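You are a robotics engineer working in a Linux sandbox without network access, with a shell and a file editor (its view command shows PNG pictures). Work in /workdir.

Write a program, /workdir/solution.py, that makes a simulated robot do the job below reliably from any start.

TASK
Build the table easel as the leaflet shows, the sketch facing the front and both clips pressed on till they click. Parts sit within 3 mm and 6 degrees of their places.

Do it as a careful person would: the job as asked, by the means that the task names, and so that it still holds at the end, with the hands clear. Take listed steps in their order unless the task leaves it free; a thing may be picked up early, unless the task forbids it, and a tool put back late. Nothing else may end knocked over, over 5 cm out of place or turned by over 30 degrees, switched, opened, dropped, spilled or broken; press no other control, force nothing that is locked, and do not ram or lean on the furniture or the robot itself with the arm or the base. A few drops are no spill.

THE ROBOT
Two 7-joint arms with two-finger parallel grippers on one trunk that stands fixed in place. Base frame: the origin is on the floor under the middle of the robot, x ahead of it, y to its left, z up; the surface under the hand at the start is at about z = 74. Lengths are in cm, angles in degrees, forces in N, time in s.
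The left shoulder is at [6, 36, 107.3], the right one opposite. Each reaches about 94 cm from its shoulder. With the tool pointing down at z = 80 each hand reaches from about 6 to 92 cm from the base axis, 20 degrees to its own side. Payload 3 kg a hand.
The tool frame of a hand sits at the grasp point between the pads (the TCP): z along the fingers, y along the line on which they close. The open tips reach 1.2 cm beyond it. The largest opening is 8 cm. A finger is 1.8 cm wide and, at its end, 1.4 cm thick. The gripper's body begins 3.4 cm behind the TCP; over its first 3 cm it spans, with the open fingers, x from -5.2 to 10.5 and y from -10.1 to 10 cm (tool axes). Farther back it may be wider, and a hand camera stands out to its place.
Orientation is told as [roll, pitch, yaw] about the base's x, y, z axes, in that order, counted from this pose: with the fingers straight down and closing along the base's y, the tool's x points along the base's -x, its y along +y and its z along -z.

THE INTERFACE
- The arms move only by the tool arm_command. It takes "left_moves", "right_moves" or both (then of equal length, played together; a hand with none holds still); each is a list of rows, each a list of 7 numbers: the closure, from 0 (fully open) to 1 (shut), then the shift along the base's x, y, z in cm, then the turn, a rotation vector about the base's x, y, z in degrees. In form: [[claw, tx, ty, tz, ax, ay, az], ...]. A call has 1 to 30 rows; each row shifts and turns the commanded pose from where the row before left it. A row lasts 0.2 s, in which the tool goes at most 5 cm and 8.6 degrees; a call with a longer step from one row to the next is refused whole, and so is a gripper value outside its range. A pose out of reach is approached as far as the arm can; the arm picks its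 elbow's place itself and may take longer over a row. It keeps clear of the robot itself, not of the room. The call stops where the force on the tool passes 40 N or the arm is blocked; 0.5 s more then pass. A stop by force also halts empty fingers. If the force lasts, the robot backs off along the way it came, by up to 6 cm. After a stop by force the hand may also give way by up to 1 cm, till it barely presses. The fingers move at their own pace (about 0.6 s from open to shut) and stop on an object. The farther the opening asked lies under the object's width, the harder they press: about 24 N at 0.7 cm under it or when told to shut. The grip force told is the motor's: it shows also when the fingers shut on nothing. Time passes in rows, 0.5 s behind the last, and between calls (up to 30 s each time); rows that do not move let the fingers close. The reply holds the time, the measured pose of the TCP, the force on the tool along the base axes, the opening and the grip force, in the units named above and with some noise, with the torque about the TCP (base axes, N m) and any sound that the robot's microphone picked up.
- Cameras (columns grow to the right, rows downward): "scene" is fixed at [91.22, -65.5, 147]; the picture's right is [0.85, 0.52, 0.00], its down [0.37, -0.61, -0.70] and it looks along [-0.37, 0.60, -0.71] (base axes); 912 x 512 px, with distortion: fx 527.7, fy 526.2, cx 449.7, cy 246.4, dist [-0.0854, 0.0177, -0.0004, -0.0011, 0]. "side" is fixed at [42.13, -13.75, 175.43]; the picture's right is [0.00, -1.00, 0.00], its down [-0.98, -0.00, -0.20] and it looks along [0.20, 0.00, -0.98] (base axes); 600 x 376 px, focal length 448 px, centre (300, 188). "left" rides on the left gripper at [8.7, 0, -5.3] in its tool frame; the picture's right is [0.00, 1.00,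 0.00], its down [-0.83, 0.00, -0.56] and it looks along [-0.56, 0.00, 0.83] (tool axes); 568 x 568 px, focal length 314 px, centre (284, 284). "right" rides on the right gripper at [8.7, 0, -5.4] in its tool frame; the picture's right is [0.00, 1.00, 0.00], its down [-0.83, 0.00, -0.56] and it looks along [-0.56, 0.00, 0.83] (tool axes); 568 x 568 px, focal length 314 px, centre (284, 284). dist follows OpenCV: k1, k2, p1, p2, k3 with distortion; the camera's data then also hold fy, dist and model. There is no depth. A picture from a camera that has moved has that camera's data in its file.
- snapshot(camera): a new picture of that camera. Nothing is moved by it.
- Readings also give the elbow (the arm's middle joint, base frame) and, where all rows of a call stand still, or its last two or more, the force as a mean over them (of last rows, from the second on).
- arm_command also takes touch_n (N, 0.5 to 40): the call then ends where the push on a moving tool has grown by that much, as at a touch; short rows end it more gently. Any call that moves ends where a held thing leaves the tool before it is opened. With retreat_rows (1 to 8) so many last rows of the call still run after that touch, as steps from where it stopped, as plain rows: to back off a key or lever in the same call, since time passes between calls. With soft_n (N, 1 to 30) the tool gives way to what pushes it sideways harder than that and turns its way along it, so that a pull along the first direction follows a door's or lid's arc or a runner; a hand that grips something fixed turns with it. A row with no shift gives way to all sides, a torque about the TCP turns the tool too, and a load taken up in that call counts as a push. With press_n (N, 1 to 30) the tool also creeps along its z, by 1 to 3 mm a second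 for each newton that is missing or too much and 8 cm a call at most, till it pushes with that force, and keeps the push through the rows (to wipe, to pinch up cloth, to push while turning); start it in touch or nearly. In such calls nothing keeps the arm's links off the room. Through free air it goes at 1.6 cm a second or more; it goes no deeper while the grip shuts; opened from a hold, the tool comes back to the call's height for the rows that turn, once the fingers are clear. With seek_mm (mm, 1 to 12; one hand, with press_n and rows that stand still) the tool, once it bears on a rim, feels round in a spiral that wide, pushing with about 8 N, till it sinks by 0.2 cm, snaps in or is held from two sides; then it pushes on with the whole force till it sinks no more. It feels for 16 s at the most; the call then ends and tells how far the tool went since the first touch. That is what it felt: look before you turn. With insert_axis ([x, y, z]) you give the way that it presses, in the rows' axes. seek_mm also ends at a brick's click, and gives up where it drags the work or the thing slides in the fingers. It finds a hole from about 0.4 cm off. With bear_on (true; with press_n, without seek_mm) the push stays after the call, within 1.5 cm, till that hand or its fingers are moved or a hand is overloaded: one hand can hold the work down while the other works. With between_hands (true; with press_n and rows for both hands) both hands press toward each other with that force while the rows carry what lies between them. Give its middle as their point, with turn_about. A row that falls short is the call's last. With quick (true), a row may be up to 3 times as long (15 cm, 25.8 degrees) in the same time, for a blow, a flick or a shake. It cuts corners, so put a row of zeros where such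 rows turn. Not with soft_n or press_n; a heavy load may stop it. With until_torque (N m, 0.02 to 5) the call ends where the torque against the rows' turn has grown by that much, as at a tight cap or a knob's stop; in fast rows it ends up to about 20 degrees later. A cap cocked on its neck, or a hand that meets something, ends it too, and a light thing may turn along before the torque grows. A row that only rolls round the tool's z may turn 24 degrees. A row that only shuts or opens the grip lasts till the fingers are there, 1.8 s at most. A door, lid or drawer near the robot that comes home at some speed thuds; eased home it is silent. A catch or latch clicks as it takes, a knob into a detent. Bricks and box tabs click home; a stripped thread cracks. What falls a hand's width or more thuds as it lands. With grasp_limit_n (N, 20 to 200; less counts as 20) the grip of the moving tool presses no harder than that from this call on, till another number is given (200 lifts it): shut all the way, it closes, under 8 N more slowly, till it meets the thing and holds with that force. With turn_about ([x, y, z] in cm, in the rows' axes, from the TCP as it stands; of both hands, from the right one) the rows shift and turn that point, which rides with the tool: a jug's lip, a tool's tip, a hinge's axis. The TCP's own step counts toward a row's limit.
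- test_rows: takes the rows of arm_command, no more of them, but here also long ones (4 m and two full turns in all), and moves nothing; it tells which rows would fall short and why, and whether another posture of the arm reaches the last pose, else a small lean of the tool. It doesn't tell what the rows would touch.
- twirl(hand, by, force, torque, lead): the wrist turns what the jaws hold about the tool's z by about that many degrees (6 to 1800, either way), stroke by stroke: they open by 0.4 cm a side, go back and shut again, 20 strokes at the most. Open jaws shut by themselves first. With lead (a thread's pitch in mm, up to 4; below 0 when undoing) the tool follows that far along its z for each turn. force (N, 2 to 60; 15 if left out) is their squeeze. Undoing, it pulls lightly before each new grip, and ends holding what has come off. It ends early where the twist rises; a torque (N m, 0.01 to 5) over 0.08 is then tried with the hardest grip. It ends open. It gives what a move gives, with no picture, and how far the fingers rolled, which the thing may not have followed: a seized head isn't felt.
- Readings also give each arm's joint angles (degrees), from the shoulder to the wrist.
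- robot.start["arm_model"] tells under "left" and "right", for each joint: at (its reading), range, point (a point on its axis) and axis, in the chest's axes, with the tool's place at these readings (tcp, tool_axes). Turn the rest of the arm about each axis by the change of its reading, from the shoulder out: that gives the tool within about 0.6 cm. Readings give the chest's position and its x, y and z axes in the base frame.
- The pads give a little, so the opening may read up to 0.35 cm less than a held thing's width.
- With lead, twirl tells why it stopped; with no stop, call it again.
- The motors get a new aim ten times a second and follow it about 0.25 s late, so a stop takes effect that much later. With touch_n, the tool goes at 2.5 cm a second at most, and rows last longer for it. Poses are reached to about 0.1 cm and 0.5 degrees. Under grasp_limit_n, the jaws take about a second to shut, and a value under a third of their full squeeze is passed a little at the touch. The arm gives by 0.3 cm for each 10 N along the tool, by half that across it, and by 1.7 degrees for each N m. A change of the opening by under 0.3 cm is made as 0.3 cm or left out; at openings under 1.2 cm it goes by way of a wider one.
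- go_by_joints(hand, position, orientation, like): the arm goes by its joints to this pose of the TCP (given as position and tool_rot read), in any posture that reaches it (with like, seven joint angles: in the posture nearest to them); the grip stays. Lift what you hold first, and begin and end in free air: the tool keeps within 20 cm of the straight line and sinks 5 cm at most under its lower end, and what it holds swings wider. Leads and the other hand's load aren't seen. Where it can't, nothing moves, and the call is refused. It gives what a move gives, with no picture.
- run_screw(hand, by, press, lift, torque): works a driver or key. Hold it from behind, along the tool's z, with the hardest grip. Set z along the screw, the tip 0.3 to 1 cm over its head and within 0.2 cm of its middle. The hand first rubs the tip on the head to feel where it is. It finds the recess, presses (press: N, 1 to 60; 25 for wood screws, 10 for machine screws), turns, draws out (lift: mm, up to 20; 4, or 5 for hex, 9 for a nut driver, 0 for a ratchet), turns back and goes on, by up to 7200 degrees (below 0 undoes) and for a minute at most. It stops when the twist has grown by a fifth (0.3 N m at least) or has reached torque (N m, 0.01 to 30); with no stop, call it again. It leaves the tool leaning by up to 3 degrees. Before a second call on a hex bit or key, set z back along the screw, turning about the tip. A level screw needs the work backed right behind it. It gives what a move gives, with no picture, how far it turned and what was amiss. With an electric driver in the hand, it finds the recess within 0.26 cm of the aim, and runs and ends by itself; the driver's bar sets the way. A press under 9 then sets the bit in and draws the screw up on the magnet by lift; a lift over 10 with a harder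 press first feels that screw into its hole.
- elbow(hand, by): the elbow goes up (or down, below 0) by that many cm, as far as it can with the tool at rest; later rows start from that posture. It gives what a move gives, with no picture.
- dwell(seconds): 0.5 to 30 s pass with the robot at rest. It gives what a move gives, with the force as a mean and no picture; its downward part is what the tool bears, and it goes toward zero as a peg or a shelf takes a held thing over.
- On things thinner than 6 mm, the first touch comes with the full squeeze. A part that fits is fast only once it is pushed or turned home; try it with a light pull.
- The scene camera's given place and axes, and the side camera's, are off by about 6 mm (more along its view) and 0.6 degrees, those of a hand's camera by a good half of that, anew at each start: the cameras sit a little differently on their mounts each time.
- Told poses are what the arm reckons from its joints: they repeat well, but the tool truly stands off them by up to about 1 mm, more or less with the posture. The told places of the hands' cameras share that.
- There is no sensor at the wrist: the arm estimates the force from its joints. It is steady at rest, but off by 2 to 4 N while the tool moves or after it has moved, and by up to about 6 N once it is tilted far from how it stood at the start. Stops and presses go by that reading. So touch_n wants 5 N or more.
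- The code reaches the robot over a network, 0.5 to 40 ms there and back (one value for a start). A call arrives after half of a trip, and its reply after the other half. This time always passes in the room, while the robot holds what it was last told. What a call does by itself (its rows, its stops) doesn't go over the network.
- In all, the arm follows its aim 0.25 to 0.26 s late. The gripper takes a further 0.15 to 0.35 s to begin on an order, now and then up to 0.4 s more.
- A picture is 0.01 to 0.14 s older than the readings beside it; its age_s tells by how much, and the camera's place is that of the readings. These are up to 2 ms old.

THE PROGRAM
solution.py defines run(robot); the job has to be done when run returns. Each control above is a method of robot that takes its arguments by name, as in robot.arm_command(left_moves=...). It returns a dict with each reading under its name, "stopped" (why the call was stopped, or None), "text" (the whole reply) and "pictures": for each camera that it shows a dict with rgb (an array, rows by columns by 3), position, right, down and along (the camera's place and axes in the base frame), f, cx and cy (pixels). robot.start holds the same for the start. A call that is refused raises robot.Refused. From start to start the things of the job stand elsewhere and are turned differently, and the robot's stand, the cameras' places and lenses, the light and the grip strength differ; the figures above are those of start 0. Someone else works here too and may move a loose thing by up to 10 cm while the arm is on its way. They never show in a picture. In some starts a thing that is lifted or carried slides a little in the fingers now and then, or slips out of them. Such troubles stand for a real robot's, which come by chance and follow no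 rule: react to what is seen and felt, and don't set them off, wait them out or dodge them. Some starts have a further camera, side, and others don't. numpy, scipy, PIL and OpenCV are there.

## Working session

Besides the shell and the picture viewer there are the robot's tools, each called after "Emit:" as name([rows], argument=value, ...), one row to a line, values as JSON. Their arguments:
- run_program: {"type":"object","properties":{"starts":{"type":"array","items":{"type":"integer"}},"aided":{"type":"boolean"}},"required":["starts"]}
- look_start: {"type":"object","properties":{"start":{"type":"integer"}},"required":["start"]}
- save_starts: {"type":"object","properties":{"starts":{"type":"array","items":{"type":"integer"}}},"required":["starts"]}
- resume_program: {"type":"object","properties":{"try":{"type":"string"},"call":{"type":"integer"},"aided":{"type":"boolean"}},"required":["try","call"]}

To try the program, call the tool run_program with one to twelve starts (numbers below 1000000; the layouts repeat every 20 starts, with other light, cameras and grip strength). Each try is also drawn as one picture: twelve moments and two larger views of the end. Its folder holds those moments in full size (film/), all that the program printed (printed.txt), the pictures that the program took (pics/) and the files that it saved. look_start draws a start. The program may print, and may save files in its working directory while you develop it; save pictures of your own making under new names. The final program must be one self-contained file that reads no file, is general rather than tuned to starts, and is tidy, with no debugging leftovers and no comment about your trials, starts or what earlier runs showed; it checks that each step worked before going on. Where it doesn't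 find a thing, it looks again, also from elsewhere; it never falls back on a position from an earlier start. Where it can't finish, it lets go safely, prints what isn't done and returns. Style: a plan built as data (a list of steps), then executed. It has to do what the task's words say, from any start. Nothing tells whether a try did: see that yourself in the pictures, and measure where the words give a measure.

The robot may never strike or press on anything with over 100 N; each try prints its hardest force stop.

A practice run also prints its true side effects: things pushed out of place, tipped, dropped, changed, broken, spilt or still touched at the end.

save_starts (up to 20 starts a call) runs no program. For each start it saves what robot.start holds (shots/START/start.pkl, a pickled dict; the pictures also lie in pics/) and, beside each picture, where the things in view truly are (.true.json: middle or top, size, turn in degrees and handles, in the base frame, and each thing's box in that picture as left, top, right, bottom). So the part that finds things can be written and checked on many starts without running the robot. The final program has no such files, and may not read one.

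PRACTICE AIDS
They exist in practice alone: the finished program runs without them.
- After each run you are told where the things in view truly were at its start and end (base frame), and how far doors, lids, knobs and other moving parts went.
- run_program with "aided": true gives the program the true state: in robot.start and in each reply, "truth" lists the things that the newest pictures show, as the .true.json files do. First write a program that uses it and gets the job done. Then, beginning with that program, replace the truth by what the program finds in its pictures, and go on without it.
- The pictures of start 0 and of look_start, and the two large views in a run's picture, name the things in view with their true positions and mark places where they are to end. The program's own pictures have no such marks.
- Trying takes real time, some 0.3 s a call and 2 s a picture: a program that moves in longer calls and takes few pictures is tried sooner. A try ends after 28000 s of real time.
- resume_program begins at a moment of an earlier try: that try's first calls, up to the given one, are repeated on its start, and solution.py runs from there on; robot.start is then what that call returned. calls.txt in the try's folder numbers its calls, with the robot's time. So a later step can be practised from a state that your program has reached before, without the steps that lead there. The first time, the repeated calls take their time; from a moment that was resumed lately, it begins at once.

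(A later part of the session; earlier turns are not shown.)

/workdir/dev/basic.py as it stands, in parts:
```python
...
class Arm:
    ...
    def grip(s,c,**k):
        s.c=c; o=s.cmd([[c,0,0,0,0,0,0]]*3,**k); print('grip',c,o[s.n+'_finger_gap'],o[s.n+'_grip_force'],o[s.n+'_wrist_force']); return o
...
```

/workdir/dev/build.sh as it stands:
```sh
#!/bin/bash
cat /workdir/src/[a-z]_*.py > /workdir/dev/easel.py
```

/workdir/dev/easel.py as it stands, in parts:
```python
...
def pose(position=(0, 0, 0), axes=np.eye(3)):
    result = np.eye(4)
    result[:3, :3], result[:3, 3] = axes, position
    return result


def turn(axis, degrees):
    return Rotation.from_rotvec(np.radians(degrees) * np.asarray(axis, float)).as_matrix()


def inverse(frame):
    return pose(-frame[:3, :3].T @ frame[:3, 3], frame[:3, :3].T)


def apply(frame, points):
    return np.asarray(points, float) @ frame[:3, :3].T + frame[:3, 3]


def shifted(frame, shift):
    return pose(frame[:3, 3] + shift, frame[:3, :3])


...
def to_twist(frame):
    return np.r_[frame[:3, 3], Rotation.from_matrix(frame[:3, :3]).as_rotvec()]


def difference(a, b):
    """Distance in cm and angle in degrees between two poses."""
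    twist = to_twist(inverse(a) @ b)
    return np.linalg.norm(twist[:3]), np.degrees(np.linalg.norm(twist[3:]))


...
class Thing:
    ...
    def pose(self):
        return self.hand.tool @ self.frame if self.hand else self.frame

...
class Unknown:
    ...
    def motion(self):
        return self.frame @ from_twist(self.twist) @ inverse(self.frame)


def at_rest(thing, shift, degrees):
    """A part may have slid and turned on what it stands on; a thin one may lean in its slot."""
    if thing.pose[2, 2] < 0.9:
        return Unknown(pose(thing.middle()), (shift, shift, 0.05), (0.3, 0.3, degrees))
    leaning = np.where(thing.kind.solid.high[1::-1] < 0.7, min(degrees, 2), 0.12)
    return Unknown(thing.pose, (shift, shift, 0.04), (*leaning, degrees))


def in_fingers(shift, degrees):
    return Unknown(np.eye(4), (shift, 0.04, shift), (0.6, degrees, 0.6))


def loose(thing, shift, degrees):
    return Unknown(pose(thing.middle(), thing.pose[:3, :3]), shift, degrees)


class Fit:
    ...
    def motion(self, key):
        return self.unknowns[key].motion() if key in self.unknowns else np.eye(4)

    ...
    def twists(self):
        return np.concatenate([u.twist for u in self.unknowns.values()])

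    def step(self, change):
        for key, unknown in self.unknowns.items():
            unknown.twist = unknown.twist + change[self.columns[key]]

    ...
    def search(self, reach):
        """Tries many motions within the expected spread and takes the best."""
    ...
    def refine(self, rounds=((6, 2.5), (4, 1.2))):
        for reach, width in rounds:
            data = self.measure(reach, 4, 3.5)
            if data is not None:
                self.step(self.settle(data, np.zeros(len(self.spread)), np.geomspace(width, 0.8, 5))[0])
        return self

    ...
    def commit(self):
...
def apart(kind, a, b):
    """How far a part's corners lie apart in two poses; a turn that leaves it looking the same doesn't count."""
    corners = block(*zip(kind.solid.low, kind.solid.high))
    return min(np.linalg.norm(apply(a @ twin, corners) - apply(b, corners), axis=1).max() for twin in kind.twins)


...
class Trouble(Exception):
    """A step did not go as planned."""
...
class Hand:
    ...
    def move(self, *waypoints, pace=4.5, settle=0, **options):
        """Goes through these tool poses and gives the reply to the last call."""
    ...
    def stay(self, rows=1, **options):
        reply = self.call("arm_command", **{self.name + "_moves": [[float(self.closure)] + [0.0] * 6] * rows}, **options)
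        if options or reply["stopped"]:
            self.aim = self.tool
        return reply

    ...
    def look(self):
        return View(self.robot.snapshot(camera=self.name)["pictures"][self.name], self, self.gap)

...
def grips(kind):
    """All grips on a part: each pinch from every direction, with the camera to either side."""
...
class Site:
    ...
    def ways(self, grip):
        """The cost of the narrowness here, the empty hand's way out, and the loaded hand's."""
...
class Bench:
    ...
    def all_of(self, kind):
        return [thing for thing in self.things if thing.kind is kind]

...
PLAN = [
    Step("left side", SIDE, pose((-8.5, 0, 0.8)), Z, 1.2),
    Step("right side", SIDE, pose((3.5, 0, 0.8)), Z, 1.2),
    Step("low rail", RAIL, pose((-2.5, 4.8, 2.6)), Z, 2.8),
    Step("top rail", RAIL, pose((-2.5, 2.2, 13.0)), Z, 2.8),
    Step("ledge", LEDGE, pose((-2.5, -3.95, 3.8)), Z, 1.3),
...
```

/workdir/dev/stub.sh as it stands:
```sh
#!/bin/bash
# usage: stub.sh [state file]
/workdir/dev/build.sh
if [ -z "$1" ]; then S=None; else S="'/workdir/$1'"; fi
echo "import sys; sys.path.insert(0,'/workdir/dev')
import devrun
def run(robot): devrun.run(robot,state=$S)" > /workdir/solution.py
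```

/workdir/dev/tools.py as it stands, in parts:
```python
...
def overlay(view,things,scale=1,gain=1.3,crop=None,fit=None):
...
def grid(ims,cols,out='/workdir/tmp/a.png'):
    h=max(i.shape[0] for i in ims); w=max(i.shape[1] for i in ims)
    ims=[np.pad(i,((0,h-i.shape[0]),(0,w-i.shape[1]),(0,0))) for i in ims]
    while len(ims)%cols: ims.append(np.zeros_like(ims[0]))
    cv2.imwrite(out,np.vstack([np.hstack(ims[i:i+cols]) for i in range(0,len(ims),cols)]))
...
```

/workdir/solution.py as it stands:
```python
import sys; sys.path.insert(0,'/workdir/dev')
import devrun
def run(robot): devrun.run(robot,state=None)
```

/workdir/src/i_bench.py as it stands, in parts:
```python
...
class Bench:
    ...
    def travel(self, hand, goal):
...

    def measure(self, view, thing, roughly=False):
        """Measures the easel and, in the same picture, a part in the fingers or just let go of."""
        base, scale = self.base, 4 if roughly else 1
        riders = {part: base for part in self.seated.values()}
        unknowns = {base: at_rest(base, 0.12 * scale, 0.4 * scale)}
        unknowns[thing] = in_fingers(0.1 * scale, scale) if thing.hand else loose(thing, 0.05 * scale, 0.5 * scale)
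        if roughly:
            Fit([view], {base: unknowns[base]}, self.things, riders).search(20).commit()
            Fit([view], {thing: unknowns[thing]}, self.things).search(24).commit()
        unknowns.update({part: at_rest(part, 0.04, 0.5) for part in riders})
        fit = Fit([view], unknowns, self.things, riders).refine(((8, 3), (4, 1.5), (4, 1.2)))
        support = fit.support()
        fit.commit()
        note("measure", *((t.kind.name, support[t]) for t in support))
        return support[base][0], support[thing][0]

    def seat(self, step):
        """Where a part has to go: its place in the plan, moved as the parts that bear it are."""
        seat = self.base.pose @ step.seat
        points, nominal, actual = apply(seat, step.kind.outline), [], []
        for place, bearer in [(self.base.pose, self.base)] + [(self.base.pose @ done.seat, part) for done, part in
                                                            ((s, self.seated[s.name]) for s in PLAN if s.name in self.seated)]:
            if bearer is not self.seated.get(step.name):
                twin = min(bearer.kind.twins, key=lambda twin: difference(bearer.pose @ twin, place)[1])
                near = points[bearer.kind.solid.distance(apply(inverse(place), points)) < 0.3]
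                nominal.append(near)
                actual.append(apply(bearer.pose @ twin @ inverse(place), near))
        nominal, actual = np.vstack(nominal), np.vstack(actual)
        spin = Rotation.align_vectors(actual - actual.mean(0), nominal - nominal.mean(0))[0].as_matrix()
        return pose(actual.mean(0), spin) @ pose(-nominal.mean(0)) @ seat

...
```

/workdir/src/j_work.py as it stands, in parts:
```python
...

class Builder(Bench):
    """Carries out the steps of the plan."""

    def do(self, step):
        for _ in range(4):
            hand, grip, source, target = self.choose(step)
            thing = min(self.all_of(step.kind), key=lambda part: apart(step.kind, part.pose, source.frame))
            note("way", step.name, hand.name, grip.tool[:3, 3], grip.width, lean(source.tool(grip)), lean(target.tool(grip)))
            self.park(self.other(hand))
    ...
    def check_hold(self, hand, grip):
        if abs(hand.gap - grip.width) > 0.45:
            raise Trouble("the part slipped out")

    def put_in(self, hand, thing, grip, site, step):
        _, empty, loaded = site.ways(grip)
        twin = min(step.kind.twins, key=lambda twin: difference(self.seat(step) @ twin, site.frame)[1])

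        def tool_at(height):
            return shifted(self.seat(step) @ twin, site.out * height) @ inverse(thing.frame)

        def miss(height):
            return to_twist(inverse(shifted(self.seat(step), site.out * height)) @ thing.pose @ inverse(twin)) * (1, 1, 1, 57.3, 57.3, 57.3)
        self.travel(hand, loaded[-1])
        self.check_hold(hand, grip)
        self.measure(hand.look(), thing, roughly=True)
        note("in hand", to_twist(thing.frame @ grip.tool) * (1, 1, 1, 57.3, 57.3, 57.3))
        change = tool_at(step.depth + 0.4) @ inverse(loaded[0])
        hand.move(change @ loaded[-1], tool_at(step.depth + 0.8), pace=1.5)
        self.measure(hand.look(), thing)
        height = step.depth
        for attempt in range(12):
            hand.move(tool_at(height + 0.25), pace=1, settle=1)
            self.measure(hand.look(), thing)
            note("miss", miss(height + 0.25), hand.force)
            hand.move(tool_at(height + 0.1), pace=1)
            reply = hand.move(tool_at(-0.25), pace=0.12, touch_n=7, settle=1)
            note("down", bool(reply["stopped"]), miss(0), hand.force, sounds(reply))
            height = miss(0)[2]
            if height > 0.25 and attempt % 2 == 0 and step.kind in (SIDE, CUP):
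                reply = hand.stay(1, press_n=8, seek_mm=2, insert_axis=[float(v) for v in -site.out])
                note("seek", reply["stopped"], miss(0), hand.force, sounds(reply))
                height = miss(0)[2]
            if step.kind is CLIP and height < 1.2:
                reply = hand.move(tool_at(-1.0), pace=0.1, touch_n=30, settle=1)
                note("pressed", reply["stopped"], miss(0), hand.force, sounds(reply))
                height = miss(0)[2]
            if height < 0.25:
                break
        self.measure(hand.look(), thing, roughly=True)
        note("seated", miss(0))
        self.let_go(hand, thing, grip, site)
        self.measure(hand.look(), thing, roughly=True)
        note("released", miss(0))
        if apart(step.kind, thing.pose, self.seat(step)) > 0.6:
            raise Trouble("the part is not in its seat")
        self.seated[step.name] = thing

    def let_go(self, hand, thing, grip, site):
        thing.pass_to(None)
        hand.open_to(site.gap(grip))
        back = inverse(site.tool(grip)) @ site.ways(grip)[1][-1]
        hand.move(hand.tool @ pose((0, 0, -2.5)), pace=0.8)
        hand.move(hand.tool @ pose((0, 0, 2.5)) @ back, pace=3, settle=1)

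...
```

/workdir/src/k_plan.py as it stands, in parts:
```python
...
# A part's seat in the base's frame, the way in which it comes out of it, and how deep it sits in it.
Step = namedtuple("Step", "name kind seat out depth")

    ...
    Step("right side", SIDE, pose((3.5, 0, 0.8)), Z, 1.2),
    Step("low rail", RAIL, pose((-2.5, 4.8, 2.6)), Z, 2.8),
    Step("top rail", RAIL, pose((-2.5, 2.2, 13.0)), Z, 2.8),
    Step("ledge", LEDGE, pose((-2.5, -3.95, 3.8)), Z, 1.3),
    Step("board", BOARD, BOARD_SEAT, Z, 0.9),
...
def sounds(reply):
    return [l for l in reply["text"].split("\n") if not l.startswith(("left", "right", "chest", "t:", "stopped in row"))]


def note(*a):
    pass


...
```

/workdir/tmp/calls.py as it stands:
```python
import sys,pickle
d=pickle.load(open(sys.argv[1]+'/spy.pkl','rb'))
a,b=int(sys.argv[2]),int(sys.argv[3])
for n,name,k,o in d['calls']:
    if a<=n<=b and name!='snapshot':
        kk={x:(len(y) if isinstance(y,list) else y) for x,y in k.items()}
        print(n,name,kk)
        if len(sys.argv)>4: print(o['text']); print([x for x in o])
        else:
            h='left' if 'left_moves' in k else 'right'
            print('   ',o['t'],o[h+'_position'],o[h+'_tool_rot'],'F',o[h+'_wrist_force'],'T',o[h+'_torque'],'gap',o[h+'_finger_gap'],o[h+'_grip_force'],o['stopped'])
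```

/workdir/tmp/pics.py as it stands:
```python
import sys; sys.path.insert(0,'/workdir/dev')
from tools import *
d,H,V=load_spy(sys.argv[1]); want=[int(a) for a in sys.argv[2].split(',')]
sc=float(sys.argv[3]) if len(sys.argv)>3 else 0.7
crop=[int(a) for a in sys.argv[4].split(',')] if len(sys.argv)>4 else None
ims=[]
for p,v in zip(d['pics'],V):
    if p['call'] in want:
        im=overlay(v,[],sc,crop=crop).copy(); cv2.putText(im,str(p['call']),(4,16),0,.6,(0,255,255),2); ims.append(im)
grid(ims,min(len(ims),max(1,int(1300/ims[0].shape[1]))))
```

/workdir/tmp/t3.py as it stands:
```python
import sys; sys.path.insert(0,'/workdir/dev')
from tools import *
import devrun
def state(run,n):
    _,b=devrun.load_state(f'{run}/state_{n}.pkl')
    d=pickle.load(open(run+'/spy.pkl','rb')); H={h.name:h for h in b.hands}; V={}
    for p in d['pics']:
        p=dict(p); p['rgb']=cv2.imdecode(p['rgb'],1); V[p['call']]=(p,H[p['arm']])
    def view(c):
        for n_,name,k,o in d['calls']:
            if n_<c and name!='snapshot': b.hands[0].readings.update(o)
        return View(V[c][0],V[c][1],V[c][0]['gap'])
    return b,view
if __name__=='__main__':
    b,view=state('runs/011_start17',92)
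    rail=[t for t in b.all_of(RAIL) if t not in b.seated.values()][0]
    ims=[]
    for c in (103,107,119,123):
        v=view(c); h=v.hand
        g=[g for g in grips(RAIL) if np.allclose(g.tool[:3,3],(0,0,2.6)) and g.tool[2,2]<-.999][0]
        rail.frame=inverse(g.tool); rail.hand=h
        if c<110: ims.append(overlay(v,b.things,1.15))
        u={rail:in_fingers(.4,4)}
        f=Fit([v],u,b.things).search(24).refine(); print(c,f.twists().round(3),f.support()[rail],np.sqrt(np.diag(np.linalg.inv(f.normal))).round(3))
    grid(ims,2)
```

View /workdir/tmp/a.png

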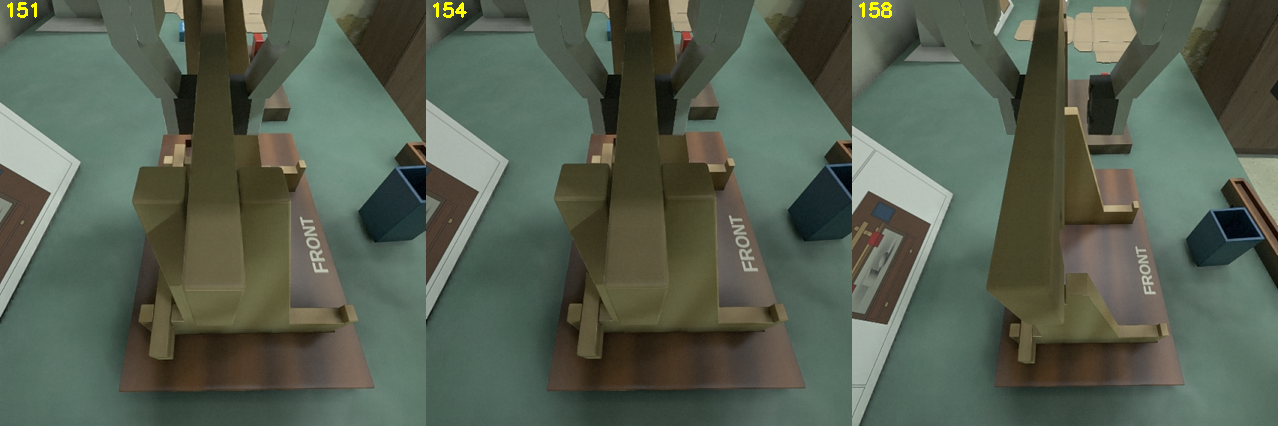

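```bash
cd /workdir; python - <<'E'
p='src/i_bench.py'; s=open(p).read()
a=s.index('    def measure(self'); b=s.index('    def seat(self')
s=s[:a]+'''    def has_shifted(self, thing, views, unknown):
        """Whether another pose of a part explains the pictures clearly better; if so, it is taken."""
        near = Fit(views, {thing: loose(thing, 0.03, 0.2)}, self.things).refine(((4, 1.2),))
        wide = Fit(views, {thing: unknown}, self.things).search(30).refine()
        (before, count), (after, _) = near.support()[thing], wide.support()[thing]
        far = apart(thing.kind, wide.motion(thing) @ thing.frame, thing.frame)
        note("shift?", thing.kind.name, before, after, count, far, wide.twists()[:3], np.degrees(wide.twists()[3:]))
        if far > 0.15 and after > before + 0.06 + 2 / (count + 1):
            wide.commit()
            return True
        return False

    def measure(self, view, thing, roughly=False):
        """Measures the easel and a part in the same picture; gives the part's pose as seen there."""
        base, parts = self.base, self.seated.values()
        if roughly:
            Fit([view], {base: at_rest(base, 0.5, 1.6)}, self.things, dict.fromkeys(parts, base)).search(20).commit()
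        unknowns = {part: at_rest(part, 0.02, 0.2) for part in parts}
        unknowns[base] = at_rest(base, 0.12, 0.4)
        unknowns[thing] = in_fingers(0.02, 0.2) if thing.hand else at_rest(thing, 0.08, 0.5)
        fit = Fit([view], unknowns, self.things, dict.fromkeys(parts, base)).refine(((8, 3), (4, 1.5), (4, 1.2)))
        support = fit.support()
        note("measure", *((t.kind.name, support[t]) for t in support))
        fit.commit()
        return support[base][0], support[thing][0]

'''+s[b:]
open(p,'w').write(s)

p='src/j_work.py'; s=open(p).read()
a=s.index('    def put_in('); b=s.index('    def let_go')
s=s[:a]+'''    def put_in(self, hand, thing, grip, site, step):
        twin = min(step.kind.twins, key=lambda twin: difference(self.seat(step) @ twin, site.frame)[1])
        anchor = thing.frame
        low_end = np.sign(apply(grip.tool, 3 * X)[0]) * twin[0, 0]

        def tool_at(height, nudge=(0, 0)):
            slant = pose(axes=turn(Y, low_end * step.slant * np.clip(height / 0.5, 0, 1)))
            tool = shifted(self.seat(step) @ slant @ twin, site.out * height) @ inverse(thing.frame)
            across = tool[:3, 1]
            return shifted(tool, nudge @ np.array([np.cross(across, site.out), across]))

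        def miss():
            return to_twist(inverse(self.seat(step)) @ thing.pose @ inverse(twin)) * (1, 1, 1, 57.3, 57.3, 57.3)

        def height():
            return (thing.pose - self.seat(step))[:3, 3] @ site.out

        def sight(roughly=False):
            nonlocal anchor
            self.check_hold(hand, grip)
            view, thing.frame = hand.look(), anchor
            slid = self.has_shifted(thing, [view], in_fingers(0.4, 4))
            anchor = thing.frame
            self.measure(view, thing, roughly)
            return slid

        loaded = site.ways(grip)[2]
        top = step.depth + 0.25 + step.slant / 8
        self.travel(hand, loaded[-1])
        sight(roughly=True)
        hand.move(tool_at(step.depth + 0.4) @ inverse(loaded[0]) @ loaded[-1], tool_at(top + 0.3), pace=1.5, settle=1)
        level = top
        for attempt, nudge in enumerate(NUDGES):
            if sight():
                level = top
                hand.move(shifted(hand.aim, site.out * max(top - height(), 0)), pace=0.5, touch_n=15)
            hand.move(tool_at(level, nudge), pace=0.5, touch_n=15)
            note("miss", miss(), hand.force)
            reply = hand.move(*(tool_at(h, nudge) for h in (min(level, 0.5), 0, -0.25)), pace=0.12, touch_n=7, settle=1)
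            note("down", bool(reply["stopped"]), miss(), hand.force, sounds(reply))
            if height() > 0.25 and attempt % 2 and step.kind in (SIDE, CUP):
                reply = hand.stay(1, press_n=8, seek_mm=2, insert_axis=[float(v) for v in -site.out])
                note("seek", reply["stopped"], miss(), hand.force, sounds(reply))
            if step.kind is CLIP and height() < 1.2:
                reply = hand.move(shifted(hand.aim, -site.out * (height() + 0.9)), pace=0.1, touch_n=30, settle=1)
                note("pressed", reply["stopped"], miss(), hand.force, sounds(reply))
            if height() < 0.25:
                sight()
                note("seated", miss())
                if apart(step.kind, thing.pose, self.seat(step)) < 0.4:
                    break
                level = top
            else:
                level = min(height() + 0.15, top)
            hand.move(shifted(hand.aim, site.out * max(level - height(), 0)), pace=0.5, touch_n=15, settle=1)
        else:
            raise Trouble("the part does not go in")
        self.let_go(hand, thing, grip, site)
        view, thing.frame = hand.look(), self.seat(step) @ twin
        self.measure(view, thing)
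        self.has_shifted(thing, [view], loose(thing, 0.3, 2))
        note("released", miss())
        if apart(step.kind, thing.pose, self.seat(step)) > 0.6:
            raise Trouble("the part is not in its seat")
        self.seated[step.name] = thing

'''+s[b:]
s=s.replace('''class Builder(Bench):''','''# Offsets tried in turn when a part bears on a rim: along the pads and across them.
NUDGES = np.array([(0, 0), (0, 0), (0.06, 0), (-0.06, 0), (0, 0.04), (0, -0.04), (0.12, 0), (-0.12, 0),
                   (0.06, 0.07), (-0.06, -0.07), (0.18, 0), (-0.18, 0)])


class Builder(Bench):''')
open(p,'w').write(s)
p='src/k_plan.py'; s=open(p).read()
s=s.replace('"name kind seat out depth")','"name kind seat out depth slant", defaults=[0])')
s=s.replace("Z, 2.8),","Z, 2.8, 2.5),").replace("-3.95, 3.8)), Z, 1.3)","-3.95, 3.8)), Z, 1.3, 1.5)")
open(p,'w').write(s)
E
dev/stub.sh runs/011_start17/state_92.pkl
```

```text
(no output)
```

Emit:
resume_program(try="runs/011_start17", call=92, aided=true)

```text
start 17: the program ran to its end; ended at 208 s after 67 calls; force stops 0; side effects: ez rail1 is still touched; picture: runs/012_start17/film.png
truly, at the start (base frame, cm): easel base middle [63.1, 0.3, 75.0], turned -87.0 degrees; easel side middle [68.9, 29.2, 82.1], turned -89.0 degrees; easel side middle [69.1, 21.2, 82.1], turned -89.0 degrees; cross rail middle [45.7, 22.6, 75.4], turned -99.0 degrees; cross rail middle [54.0, 24.8, 76.2], turned -89.0 degrees; pencil ledge middle [41.5, -1.2, 75.1], turned 96.0 degrees; drawing board middle [66.2, -26.7, 82.2], turned -86.0 degrees; stump cup middle [48.6, -0.9, 77.0], turned -173.0 degrees; board clip middle [58.7, -23.2, 77.9], turned -86.0 degrees; board clip middle [59.3, -31.2, 77.9],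 turned -86.0 degrees; slotted rack middle [64.0, 25.0, 74.9], turned -89.0 degrees; board holder middle [62.2, -26.9, 76.0], turned -86.0 degrees; easel leaflet middle [89.9, 13.3, 87.3], turned -89.0 degrees; eraser pack middle [72.0, -47.0, 74.9], turned -83.0 degrees
truly, at the end (base frame, cm): easel base middle [63.1, 0.3, 75.0], turned -87.0 degrees; easel side middle [62.6, 8.8, 82.3], turned -87.0 degrees; easel side middle [63.3, -3.2, 82.3], turned -87.0 degrees; cross rail middle [67.8, 3.1, 78.0], turned -87.0 degrees; cross rail middle [65.2, 2.1, 89.8], turned -87.0 degrees; pencil ledge middle [41.5, -1.2, 75.1], turned 96.0 degrees; drawing board middle [66.2, -26.7, 82.2], turned -86.0 degrees; stump cup middle [48.6, -0.9, 77.0], turned -173.0 degrees; board clip middle [58.7, -23.2, 77.9], turned -86.0 degrees; board clip middle [59.3, -31.2, 77.9], turned -86.0 degrees; easel leaflet middle [89.9, 13.3, 87.3], turned -89.0 degrees; slotted rack middle [64.0, 25.0, 74.9], turned -89.0 degrees; board holder middle [62.2, -26.9, 76.0], turned -86.0 degrees; brown mailer left front ear middle [46.1, -57.9, 74.1], turned to -0.0 degrees (shut 90.0, open 0.0); brown mailer left inner wall middle [54.6, -51.6, 74.1], turned to 0.0 degrees (shut 90.0, open 0.0); brown mailer left wall top middle [54.6, -54.5, 74.1], turned to 0.0 degrees (shut 90.0, open 0.0)
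truly, parts that move: brown mailer left inner wall turns from 90 (shut) to 0 (open) degrees: 0 at the start, 0 to 0 on the way, 0 at the end; brown mailer left outer wall turns from 90 (shut) to 0 (open) degrees: -0 at the start, -0 to -0 on the way, -0 at the end; brown mailer left front ear turns from 90 (shut) to 0 (open) degrees: -0 at the start, -0 to -0 on the way, -0 at the end; brown mailer left wall top turns from 90 (shut) to 0 (open) degrees: 0 at the start, 0 to 0 on the way, 0 at the end
)
  File "/workdir/dev/easel.py", line 1363, in do
    return self.put_in(hand, thing, grip, target, step)
           ~~~~~~~~~~~^^^^^^^^^^^^^^^^^^^^^^^^^^^^^^^^^
  File "/workdir/dev/easel.py", line 1465, in put_in
    raise Trouble("the part does not go in")
easel.Trouble: the part does not go in
```

```bash
cd /workdir; grep -v -e found -e measure $(ls -d runs/* | tail -1)/log.txt | cut -c1-220
```

```text
92 128s ==== top rail
92 128s way top rail left [0 0 2.6] 0.9 1.11 0.27
94 133s relocate rail 0.97 (1 137) [-0.03 0.06 0.02] [0.78 -0.04 -0.01]
97 136s relocate rail 0.94 (0.97 143) [0 -0.02 0] [0.2 -0.03 0.05]
99 138s gripped 0.86 22.9 [0.1 -0.2 -0.4]
103 143s shift? rail 0.74 0.88 121 0.08 [-0.02 -0.04 -0.01] [0.25 0.16 -0.13]
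105 145s shift? rail 0.74 0.77 121 0.33 [0.33 -0.04 -0.02] [0.11 -0.06 -0.14]
106 146s miss [-0.02 0.07 3.39 0.15 -2.43 0.07] [-0.9 0.5 -0.1]
107 150s down True [-0.03 0.06 1.46 0.25 -2.13 0.17] [-0.2 1 1.1] ()
109 151s shift? rail 0.63 0.83 121 0.39 [-0.05 -0.04 -0.06] [0.04 2.3 -0.1]
111 153s miss [0.1 -0.03 3.4 0.29 -2.83 -0.29] [0.4 1.6 -1.6]
112 158s down True [0.05 -0.03 0.83 0.19 -2.53 -0.19] [0.7 1.3 0.6] ()
114 159s shift? rail 0.42 0.5 138 0.87 [0.37 -0.01 -0.4] [0.08 2.4 0.34]
116 162s miss [0 0.01 3.36 -0.09 -2.79 -0.03] [-0.9 1.1 -1.2]
117 165s down True [0.09 -0.01 1.9 -0.09 -2.89 -0.03] [-0.8 1.1 1.8] ()
119 166s shift? rail 0.36 0.64 148 0.72 [0.31 0.01 0.19] [0.24 2.81 -0.16]
121 168s miss [-0.15 0.01 3.33 -0.14 -2.29 -0.03] [-0.2 1.5 -0.3]
122 173s down True [-0.16 -0.02 1.71 -0.14 -1.99 0.07] [0.2 0.5 0.6] ()
124 174s shift? rail 0.45 0.63 143 0.46 [0.1 -0.01 0.09] [-0.08 2.46 0.02]
126 176s miss [0.07 0.06 3.3 0.14 -2.54 -0.19] [-0.7 1 -1.4]
127 179s down True [0.07 0.04 2.02 0.14 -2.04 0.01] [-0.9 1 0.6] ()
129 180s shift? rail 0.46 0.5 153 0.43 [0.2 -0.01 -0.14] [0 1.43 -0.03]
130 181s miss [0.2 0.22 3.51 0.26 -2.73 -0.24] [-0.1 0.9 1.2]
131 183s down True [0.12 0.21 3.53 0.26 -2.83 -0.14] [-0.2 0.1 0.3] ()
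133 184s shift? rail 0.27 0.54 145 0.67 [0.14 -0.01 -0.19] [-0.11 2.91 0.25]
135 186s miss [-0.06 0.37 4.75 -0.11 -0.88 -0.04] [-0.7 0 1.5]
136 187s down True [-0.11 0.35 4.74 -0.01 -0.98 -0.02] [-0.8 -0.3 0.8] ()
138 188s shift? rail 0.47 0.54 156 0.71 [0.22 0.03 0.1] [0.22 3.65 -0.68]
139 189s miss [0.03 0.66 6.71 0.52 -1.72 -0.18] [-0.4 0.1 1.2]
140 191s down True [0.05 0.67 6.71 0.52 -1.72 -0.18] [0.1 0 0.4] ()
142 192s shift? rail 0.44 0.57 161 0.36 [0.1 0 -0.06] [-0.42 1.7 0.08]
144 194s miss [-0.07 0.58 6.74 0.62 -0.34 -0.09] [-0.5 0.3 1.4]
145 195s down True [-0.1 0.56 6.74 0.13 -0.34 -0.12] [0.1 0.5 0.6] ()
147 196s shift? rail 0.51 0.5 169 0.42 [0.2 0.02 0.08] [0.35 1.66 -0.61]
148 197s miss [-0.11 0.61 6.72 0.51 -1.12 -0.14] [-0.3 0.9 1.3]
149 199s down True [-0.1 0.6 6.72 0.51 -1.12 -0.14] [-0.4 0.3 0.9] ()
151 200s shift? rail 0.42 0.59 171 0.56 [0.24 0.02 0.06] [0.26 2.69 -0.67]
153 202s miss [-0.35 0.62 6.63 -0.24 0.83 0.54] [-0.9 0.4 1.7]
154 203s down True [-0.39 0.57 6.64 -0.24 0.63 0.64] [-0.3 0.2 1.3] ()
156 204s shift? rail 0.46 0.5 147 0.28 [0.03 0.02 0.04] [0.4 1.75 -0.29]
157 205s miss [-0.31 0.56 6.63 -1.02 0.01 0.33] [0.3 -0.2 0]
158 207s down True [-0.35 0.56 6.63 -1.02 0.01 0.33] [0.4 0 0.3] ()
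159 208s Traceback (most recent call last):
  File "/workdir/dev/devrun.py", line 38, in run
    try: (f or easel.run)(robot)
         ~~~~~~~~~~~~~~~~^^^^^^^
  File "/workdir/dev/easel.py", line 1529, in run
    builder.do(step)
    ~~~~~~~~~~^^^^^^
  File "/workdir/dev/devrun.py", line 29, in logged
    return do(self,step,*a)
  File "/workdir/dev/easel.py", line 1363, in do
    return self.put_in(hand, thing, grip, target, step)
           ~~~~~~~~~~~^^^^^^^^^^^^^^^^^^^^^^^^^^^^^^^^^
  File "/workdir/dev/easel.py", line 1465, in put_in
    raise Trouble("the part does not go in")
easel.Trouble: the part does not go in

159 208s real 120.37
```

```bash
cd /workdir; python tmp/calls.py runs/012_start17 104 123 | cut -c1-120 | grep -v arm_command; python tmp/pics.py runs/012_start17 105,109,114,119,124,133 0.75
```

```text
    144.6 [65.16, 2.98, 93.26] [0.4, -2.7, -86.7] F [-0.3, 0.9, 0.6] T [-0.13, 0.12, 0.17] gap 0.86 23.6 None
    145.5 [65.26, 3.04, 92.93] [0.4, -2.7, -86.7] F [-0.9, 0.5, -0.1] T [-0.12, -0.01, 0.07] gap 0.86 23.2 None
    150.0 [65.25, 3.03, 91.0] [0.5, -2.4, -86.6] F [-0.2, 1.0, 1.1] T [-0.15, -0.01, 0.1] gap 0.86 22.8 stopped in row 2
    150.9 [65.25, 3.0, 91.1] [0.0, -2.6, -86.6] F [-0.3, 1.3, 0.0] T [-0.16, -0.01, 0.04] gap 0.86 22.9 None
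    152.4 [65.2, 3.0, 92.89] [0.0, -2.6, -86.6] F [0.4, 1.3, -2.4] T [-0.2, -0.05, -0.02] gap 0.86 22.7 None
    153.1 [65.18, 2.93, 92.87] [0.4, -5.4, -87.1] F [0.4, 1.6, -1.6] T [-0.19, 0.04, 0.01] gap 0.86 22.7 None
    158.5 [65.18, 2.96, 90.3] [0.3, -5.1, -87.0] F [0.7, 1.3, 0.6] T [-0.25, 0.03, 0.06] gap 0.86 22.8 stopped in row 24
    159.4 [65.22, 2.98, 90.52] [-0.1, -5.2, -86.9] F [0.3, 0.9, -0.6] T [-0.13, -0.02, 0.03] gap 0.86 22.9 None
    160.9 [65.17, 2.99, 92.46] [-0.1, -5.3, -86.9] F [0.4, 1.6, -2.5] T [-0.29, 0.07, -0.07] gap 0.86 22.9 None
    161.6 [65.24, 2.66, 92.43] [0.0, -7.6, -86.6] F [-0.9, 1.1, -1.2] T [-0.21, -0.08, -0.03] gap 0.86 23.6 None
    165.4 [65.23, 2.56, 90.97] [0.0, -7.7, -86.6] F [-0.8, 1.1, 1.8] T [-0.31, -0.03, 0.11] gap 0.86 23.2 stopped in row
    166.3 [65.23, 2.58, 91.06] [0.0, -7.6, -86.6] F [-0.8, 1.3, 0.2] T [-0.25, -0.07, 0.05] gap 0.86 23.7 None
    167.8 [65.26, 2.61, 92.62] [0.0, -7.6, -86.6] F [-0.9, 1.5, -0.7] T [-0.27, -0.14, -0.07] gap 0.86 22.8 None
    168.5 [65.26, 2.51, 92.58] [0.4, -9.9, -86.7] F [-0.2, 1.5, -0.3] T [-0.27, -0.01, 0.01] gap 0.86 23.1 None
    172.6 [65.23, 2.5, 90.95] [0.4, -9.6, -86.6] F [0.2, 0.5, 0.6] T [-0.22, 0.19, 0.03] gap 0.86 23.0 stopped in row 18
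    173.5 [65.22, 2.5, 91.02] [0.6, -10.1, -86.7] F [0.0, 0.7, -0.5] T [-0.17, 0.07, -0.04] gap 0.86 23.0 NoneTraceback (most recent call last):
  File "/workdir/tmp/pics.py", line 3, in <module>
    d,H,V=load_spy(sys.argv[1]); want=[int(a) for a in sys.argv[2].split(',')]
          ~~~~~~~~^^^^^^^^^^^^^
  File "/workdir/dev/tools.py", line 37, in load_spy
    H[n].told_mount=inverse(reading_pose(d['start'],n))@camera_pose(d['start_pics'][n]); H[n].mount=H[n].told_mount.copy()
                                                                    ~~~~~~~~~~~~~~~^^^
KeyError: 'right'
```

View /workdir/tmp/a.png

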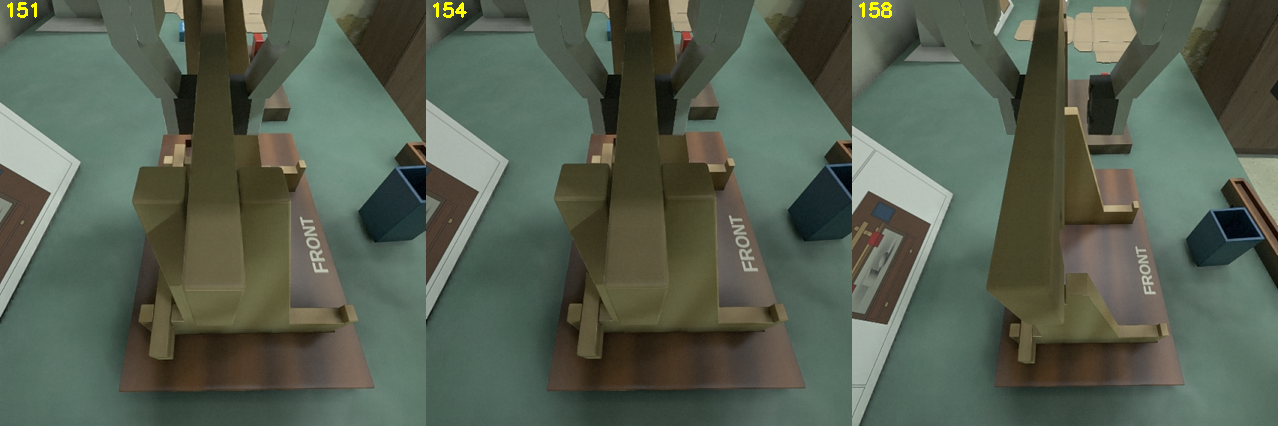

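```bash
cd /workdir; python - <<'E'
p='dev/tools.py'; s=open(p).read()
s=s.replace("        H[n].told_mount=inverse(","        if len(d['start_pics'])>1: H[n].told_mount=inverse(")
open(p,'w').write(s)
p='src/k_plan.py'; s=open(p).read()
s=s.replace("Z, 2.8, 2.5),","Z, 2.8),").replace("Z, 1.3, 1.5)","Z, 1.3)")
open(p,'w').write(s)
E
cat > dev/exp2.py <<'E'
import sys; sys.path.insert(0,'/workdir/dev')
import devrun, easel
from easel import *
def put_in(self,hand,thing,grip,site,step):
    note=easel.note
    twin=min(step.kind.twins,key=lambda twin:difference(self.seat(step)@twin,site.frame)[1])
    anchor=thing.frame
    self.travel(hand,site.ways(grip)[2][-1])
    self.measure(hand.look(),thing,True)
    def tool_at(x,y,h): return self.seat(step)@pose((x,y,h))@twin@inverse(thing.frame)
    def miss(): return to_twist(inverse(self.seat(step))@thing.pose@inverse(twin))*(1,1,1,57.3,57.3,57.3)
    hand.move(tool_at(0,0,3.1),pace=1,settle=1)
    thing.frame=anchor; self.measure(hand.look(),thing)
    for n,p in self.seated.items():
        st=[s for s in PLAN if s.name==n][0]
        note(n,to_twist(inverse(self.base.pose@st.seat)@p.pose)*(1,1,1,57.3,57.3,57.3))
    note('seat',to_twist(inverse(self.base.pose@step.seat)@self.seat(step))*(1,1,1,57.3,57.3,57.3))
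    for y in (0,-.04,.04,-.08,.08,-.12,.12,-.16,.16):
        hand.move(tool_at(.4,y,3.0),pace=1,settle=1); m=miss()
        r=hand.move(tool_at(.4,y,2.3),pace=.12,touch_n=5,settle=1)
        note('Y',m,miss(),bool(r['stopped']),hand.force)
        hand.move(shifted(hand.aim,Z*(3.0-miss()[2])),pace=.5)
    for x in (0,-.04,.04,-.08,.08,-.12,.12,-.16,.16):
        hand.move(tool_at(x,.3,3.0),pace=1,settle=1); m=miss()
        r=hand.move(tool_at(x,.3,2.3),pace=.12,touch_n=5,settle=1)
        note('X',m,miss(),bool(r['stopped']),hand.force)
        hand.move(shifted(hand.aim,Z*(3.0-miss()[2])),pace=.5)
    self.has_shifted(thing,[hand.look()],in_fingers(.4,4))
    raise Trouble('end')
easel.Builder.put_in=put_in
def run(robot): devrun.run(robot,state='/workdir/runs/011_start17/state_92.pkl')
E
dev/build.sh; echo 'import sys; sys.path.insert(0,"/workdir/dev")
from exp2 import run' > solution.py
```

```text
(no output)
```

Emit:
resume_program(try="runs/011_start17", call=92)

```text
start 17: the program ran to its end; ended at 210 s after 68 calls; force stops 0; side effects: ez rail1 is still touched; picture: runs/013_start17/film.png
truly, at the start (base frame, cm): easel base middle [63.1, 0.3, 75.0], turned -87.0 degrees; easel side middle [68.9, 29.2, 82.1], turned -89.0 degrees; easel side middle [69.1, 21.2, 82.1], turned -89.0 degrees; cross rail middle [45.7, 22.6, 75.4], turned -99.0 degrees; cross rail middle [54.0, 24.8, 76.2], turned -89.0 degrees; pencil ledge middle [41.5, -1.2, 75.1], turned 96.0 degrees; drawing board middle [66.2, -26.7, 82.2], turned -86.0 degrees; stump cup middle [48.6, -0.9, 77.0], turned -173.0 degrees; board clip middle [58.7, -23.2, 77.9], turned -86.0 degrees; board clip middle [59.3, -31.2, 77.9], turned -86.0 degrees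; slotted rack middle [64.0, 25.0, 74.9], turned -89.0 degrees; board holder middle [62.2, -26.9, 76.0], turned -86.0 degrees; easel leaflet middle [89.9, 13.3, 87.3], turned -89.0 degrees; eraser pack middle [72.0, -47.0, 74.9], turned -83.0 degrees
truly, at the end (base frame, cm): easel base middle [63.1, 0.3, 75.0], turned -87.0 degrees; easel side middle [62.6, 8.6, 82.3], turned -87.0 degrees; easel side middle [63.3, -3.2, 82.3], turned -87.0 degrees; cross rail middle [67.7, 3.1, 78.0], turned -86.0 degrees; cross rail middle [65.5, 2.7, 91.2], turned -87.0 degrees; pencil ledge middle [41.5, -1.2, 75.1], turned 96.0 degrees; drawing board middle [66.2, -26.7, 82.2], turned -86.0 degrees; stump cup middle [48.6, -0.9, 77.0], turned -173.0 degrees; board clip middle [58.7, -23.2, 77.9], turned -86.0 degrees; board clip middle [59.3, -31.2, 77.9], turned -86.0 degrees; easel leaflet middle [89.9, 13.3, 87.3], turned -89.0 degrees; slotted rack middle [64.0, 25.0, 74.9], turned -89.0 degrees; board holder middle [62.2, -26.9, 76.0], turned -86.0 degrees; brown mailer left front ear middle [46.1, -57.9, 74.1], turned to -0.0 degrees (shut 90.0, open 0.0); brown mailer left inner wall middle [54.6, -51.6, 74.1], turned to 0.0 degrees (shut 90.0, open 0.0); brown mailer left wall top middle [54.6, -54.5, 74.1], turned to 0.0 degrees (shut 90.0, open 0.0)
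truly, parts that move: brown mailer left front ear turns from 90 (shut) to 0 (open) degrees: -0 at the start, -0 to -0 on the way, -0 at the end; brown mailer left inner wall turns from 90 (shut) to 0 (open) degrees: 0 at the start, 0 to 0 on the way, 0 at the end; brown mailer left wall top turns from 90 (shut) to 0 (open) degrees: 0 at the start, 0 to 0 on the way, 0 at the end; brown mailer left outer wall turns from 90 (shut) to 0 (open) degrees: -0 at the start, -0 to -0 on the way, -0 at the end
ne 29, in logged
    return do(self,step,*a)
  File "/workdir/dev/easel.py", line 1363, in do
    return self.put_in(hand, thing, grip, target, step)
           ~~~~~~~~~~~^^^^^^^^^^^^^^^^^^^^^^^^^^^^^^^^^
  File "/workdir/dev/exp2.py", line 29, in put_in
    raise Trouble('end')
easel.Trouble: end
```

```bash
cd /workdir; grep -v -e found -e measure $(ls -d runs/* | tail -1)/log.txt | cut -c1-220 | head -34
```

```text
92 128s ==== top rail
92 128s way top rail left [0 0 2.6] 0.9 1.11 0.27
94 133s relocate rail 0.97 (1 138) [-0.02 0.05 0.02] [0.98 -0.07 0]
97 136s relocate rail 0.93 (0.97 143) [-0.02 -0.03 0.02] [-0.81 0.03 0.03]
99 138s gripped 0.86 22.7 [0.2 -0.3 -0.1]
105 145s left side [-0.04 0.04 -0.03 0.1 0.2 -0.05]
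105 145s right side [0.03 0.04 -0.02 0.13 0.02 0.07]
105 145s low rail [0.01 0.05 -0.08 -1.87 0.65 179.73]
105 145s seat [0.03 0.02 -0.03 0.11 -0.03 0.01]
107 148s Y [0.38 -0.02 2.98 0.03 -0.1 0.27] [0.39 -0.03 2.23 0.03 0 0.17] False [-0.8 1.3 1]
110 152s Y [0.42 -0.05 3.04 0.03 0 0.17] [0.4 -0.04 2.27 0.03 0 0.17] False [-1.1 1.5 1.2]
113 155s Y [0.43 0.05 2.96 0.03 0 0.17] [0.39 0.09 2.24 -0.07 -0.01 -0.33] False [-1.4 1.2 0.5]
116 159s Y [0.42 -0.05 2.94 0.03 -0.01 -0.33] [0.43 -0.07 2.34 0.03 0 0.17] False [-0.3 1.8 1.1]
119 162s Y [0.38 0.08 3 0.03 0 0.17] [0.45 0.09 2.86 0.03 -0.1 0.17] True [0.4 2.1 1.1]
122 166s Y [0.36 -0.07 2.99 0.03 -0.01 -0.33] [0.36 -0.1 2.3 0.03 -0.01 -0.33] False [0.1 1.1 1.9]
125 169s Y [0.39 0.08 2.95 0.03 -0.01 -0.33] [0.43 0.09 2.88 0.03 -0.01 -0.33] True [0.2 1.1 0.9]
128 173s Y [0.33 -0.17 2.97 0.03 0 0.17] [0.34 -0.14 2.29 0.03 0 0.17] False [0.3 1.1 0.1]
131 176s Y [0.39 0.17 3 0.03 0 0.17] [0.42 0.18 2.89 0.03 0 0.17] True [0 0.4 0.1]
134 180s X [-0.03 0.33 2.96 0.03 0 0.17] [-0.01 0.33 2.4 0.03 0 0.17] False [-0.3 0.7 0.1]
137 183s X [-0.12 0.29 3.03 0.03 -0.01 -0.33] [-0.06 0.3 2.44 0.13 -0.51 -0.43] True [0.1 0.6 0.7]
140 187s X [0.02 0.34 3.03 -0.07 0 0.17] [0.1 0.36 2.55 0.03 -0.4 0.07] False [-0.5 1.6 4.4]
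143 191s X [-0.1 0.28 2.91 -0.07 0 0.17] [-0.12 0.25 2.33 -0.07 0 0.17] False [-0.3 0.8 -0.1]
146 195s X [0.05 0.25 2.99 -0.07 -0.01 -0.33] [0.15 0.29 2.5 0.03 -0.41 -0.43] True [0.2 1.6 -0.2]
149 198s X [-0.09 0.28 2.96 -0.17 -0.01 0.07] [-0.07 0.3 2.47 -0.17 -0.31 -0.03] False [0.3 1 3.9]
152 202s X [0.09 0.34 3.06 -0.17 -0.01 0.07] [0.09 0.32 2.5 0.13 0 -0.03] True [-0.2 1 2.3]
155 206s X [-0.17 0.33 2.98 0.13 0 0.07] [-0.15 0.35 2.3 0.13 0 0.07] False [1.1 -0.3 0.8]
158 210s X [0.1 0.27 2.92 0.13 0 0.07] [0.2 0.32 2.48 0.13 -0.3 -0.03] False [0 1.1 3]
160 210s shift? rail 0.5 0.81 121 0.49 [0.24 0 0.02] [0 -2.92 0]
160 210s Traceback (most recent call last):
  File "/workdir/dev/devrun.py", line 38, in run
    try: (f or easel.run)(robot)
         ~~~~~~~~~~~~~~~~^^^^^^^
  File "/workdir/dev/easel.py", line 1529, in run
    builder.do(step)
```

```bash
cd /workdir; cat > tmp/t4.py <<'E'
import sys; sys.path.insert(0,'/workdir/tmp')
from t3 import *
b,view=state('runs/012_start17',92)
rail=[t for t in b.all_of(RAIL) if t not in b.seated.values()][0]
ims=[]
g=[g for g in grips(RAIL) if np.allclose(g.tool[:3,3],(0,0,2.6)) and g.tool[2,2]<-.999][0]
for c in (103,105):
    v=view(c); h=v.hand
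    rail.frame=shifted(inverse(g.tool),(-.02,-.04,0)); rail.hand=h
    crop=(220,100,350,200)
    ims.append(overlay(v,[],3.3,crop=crop)); ims.append(overlay(v,[rail],3.3,crop=crop))
    rail.frame=shifted(inverse(g.tool),(.33,-.04,-.02)); ims.append(overlay(v,[rail],3.3,crop=crop))
grid(ims,3)
E
python tmp/t4.py
```

```text
(no output)
```

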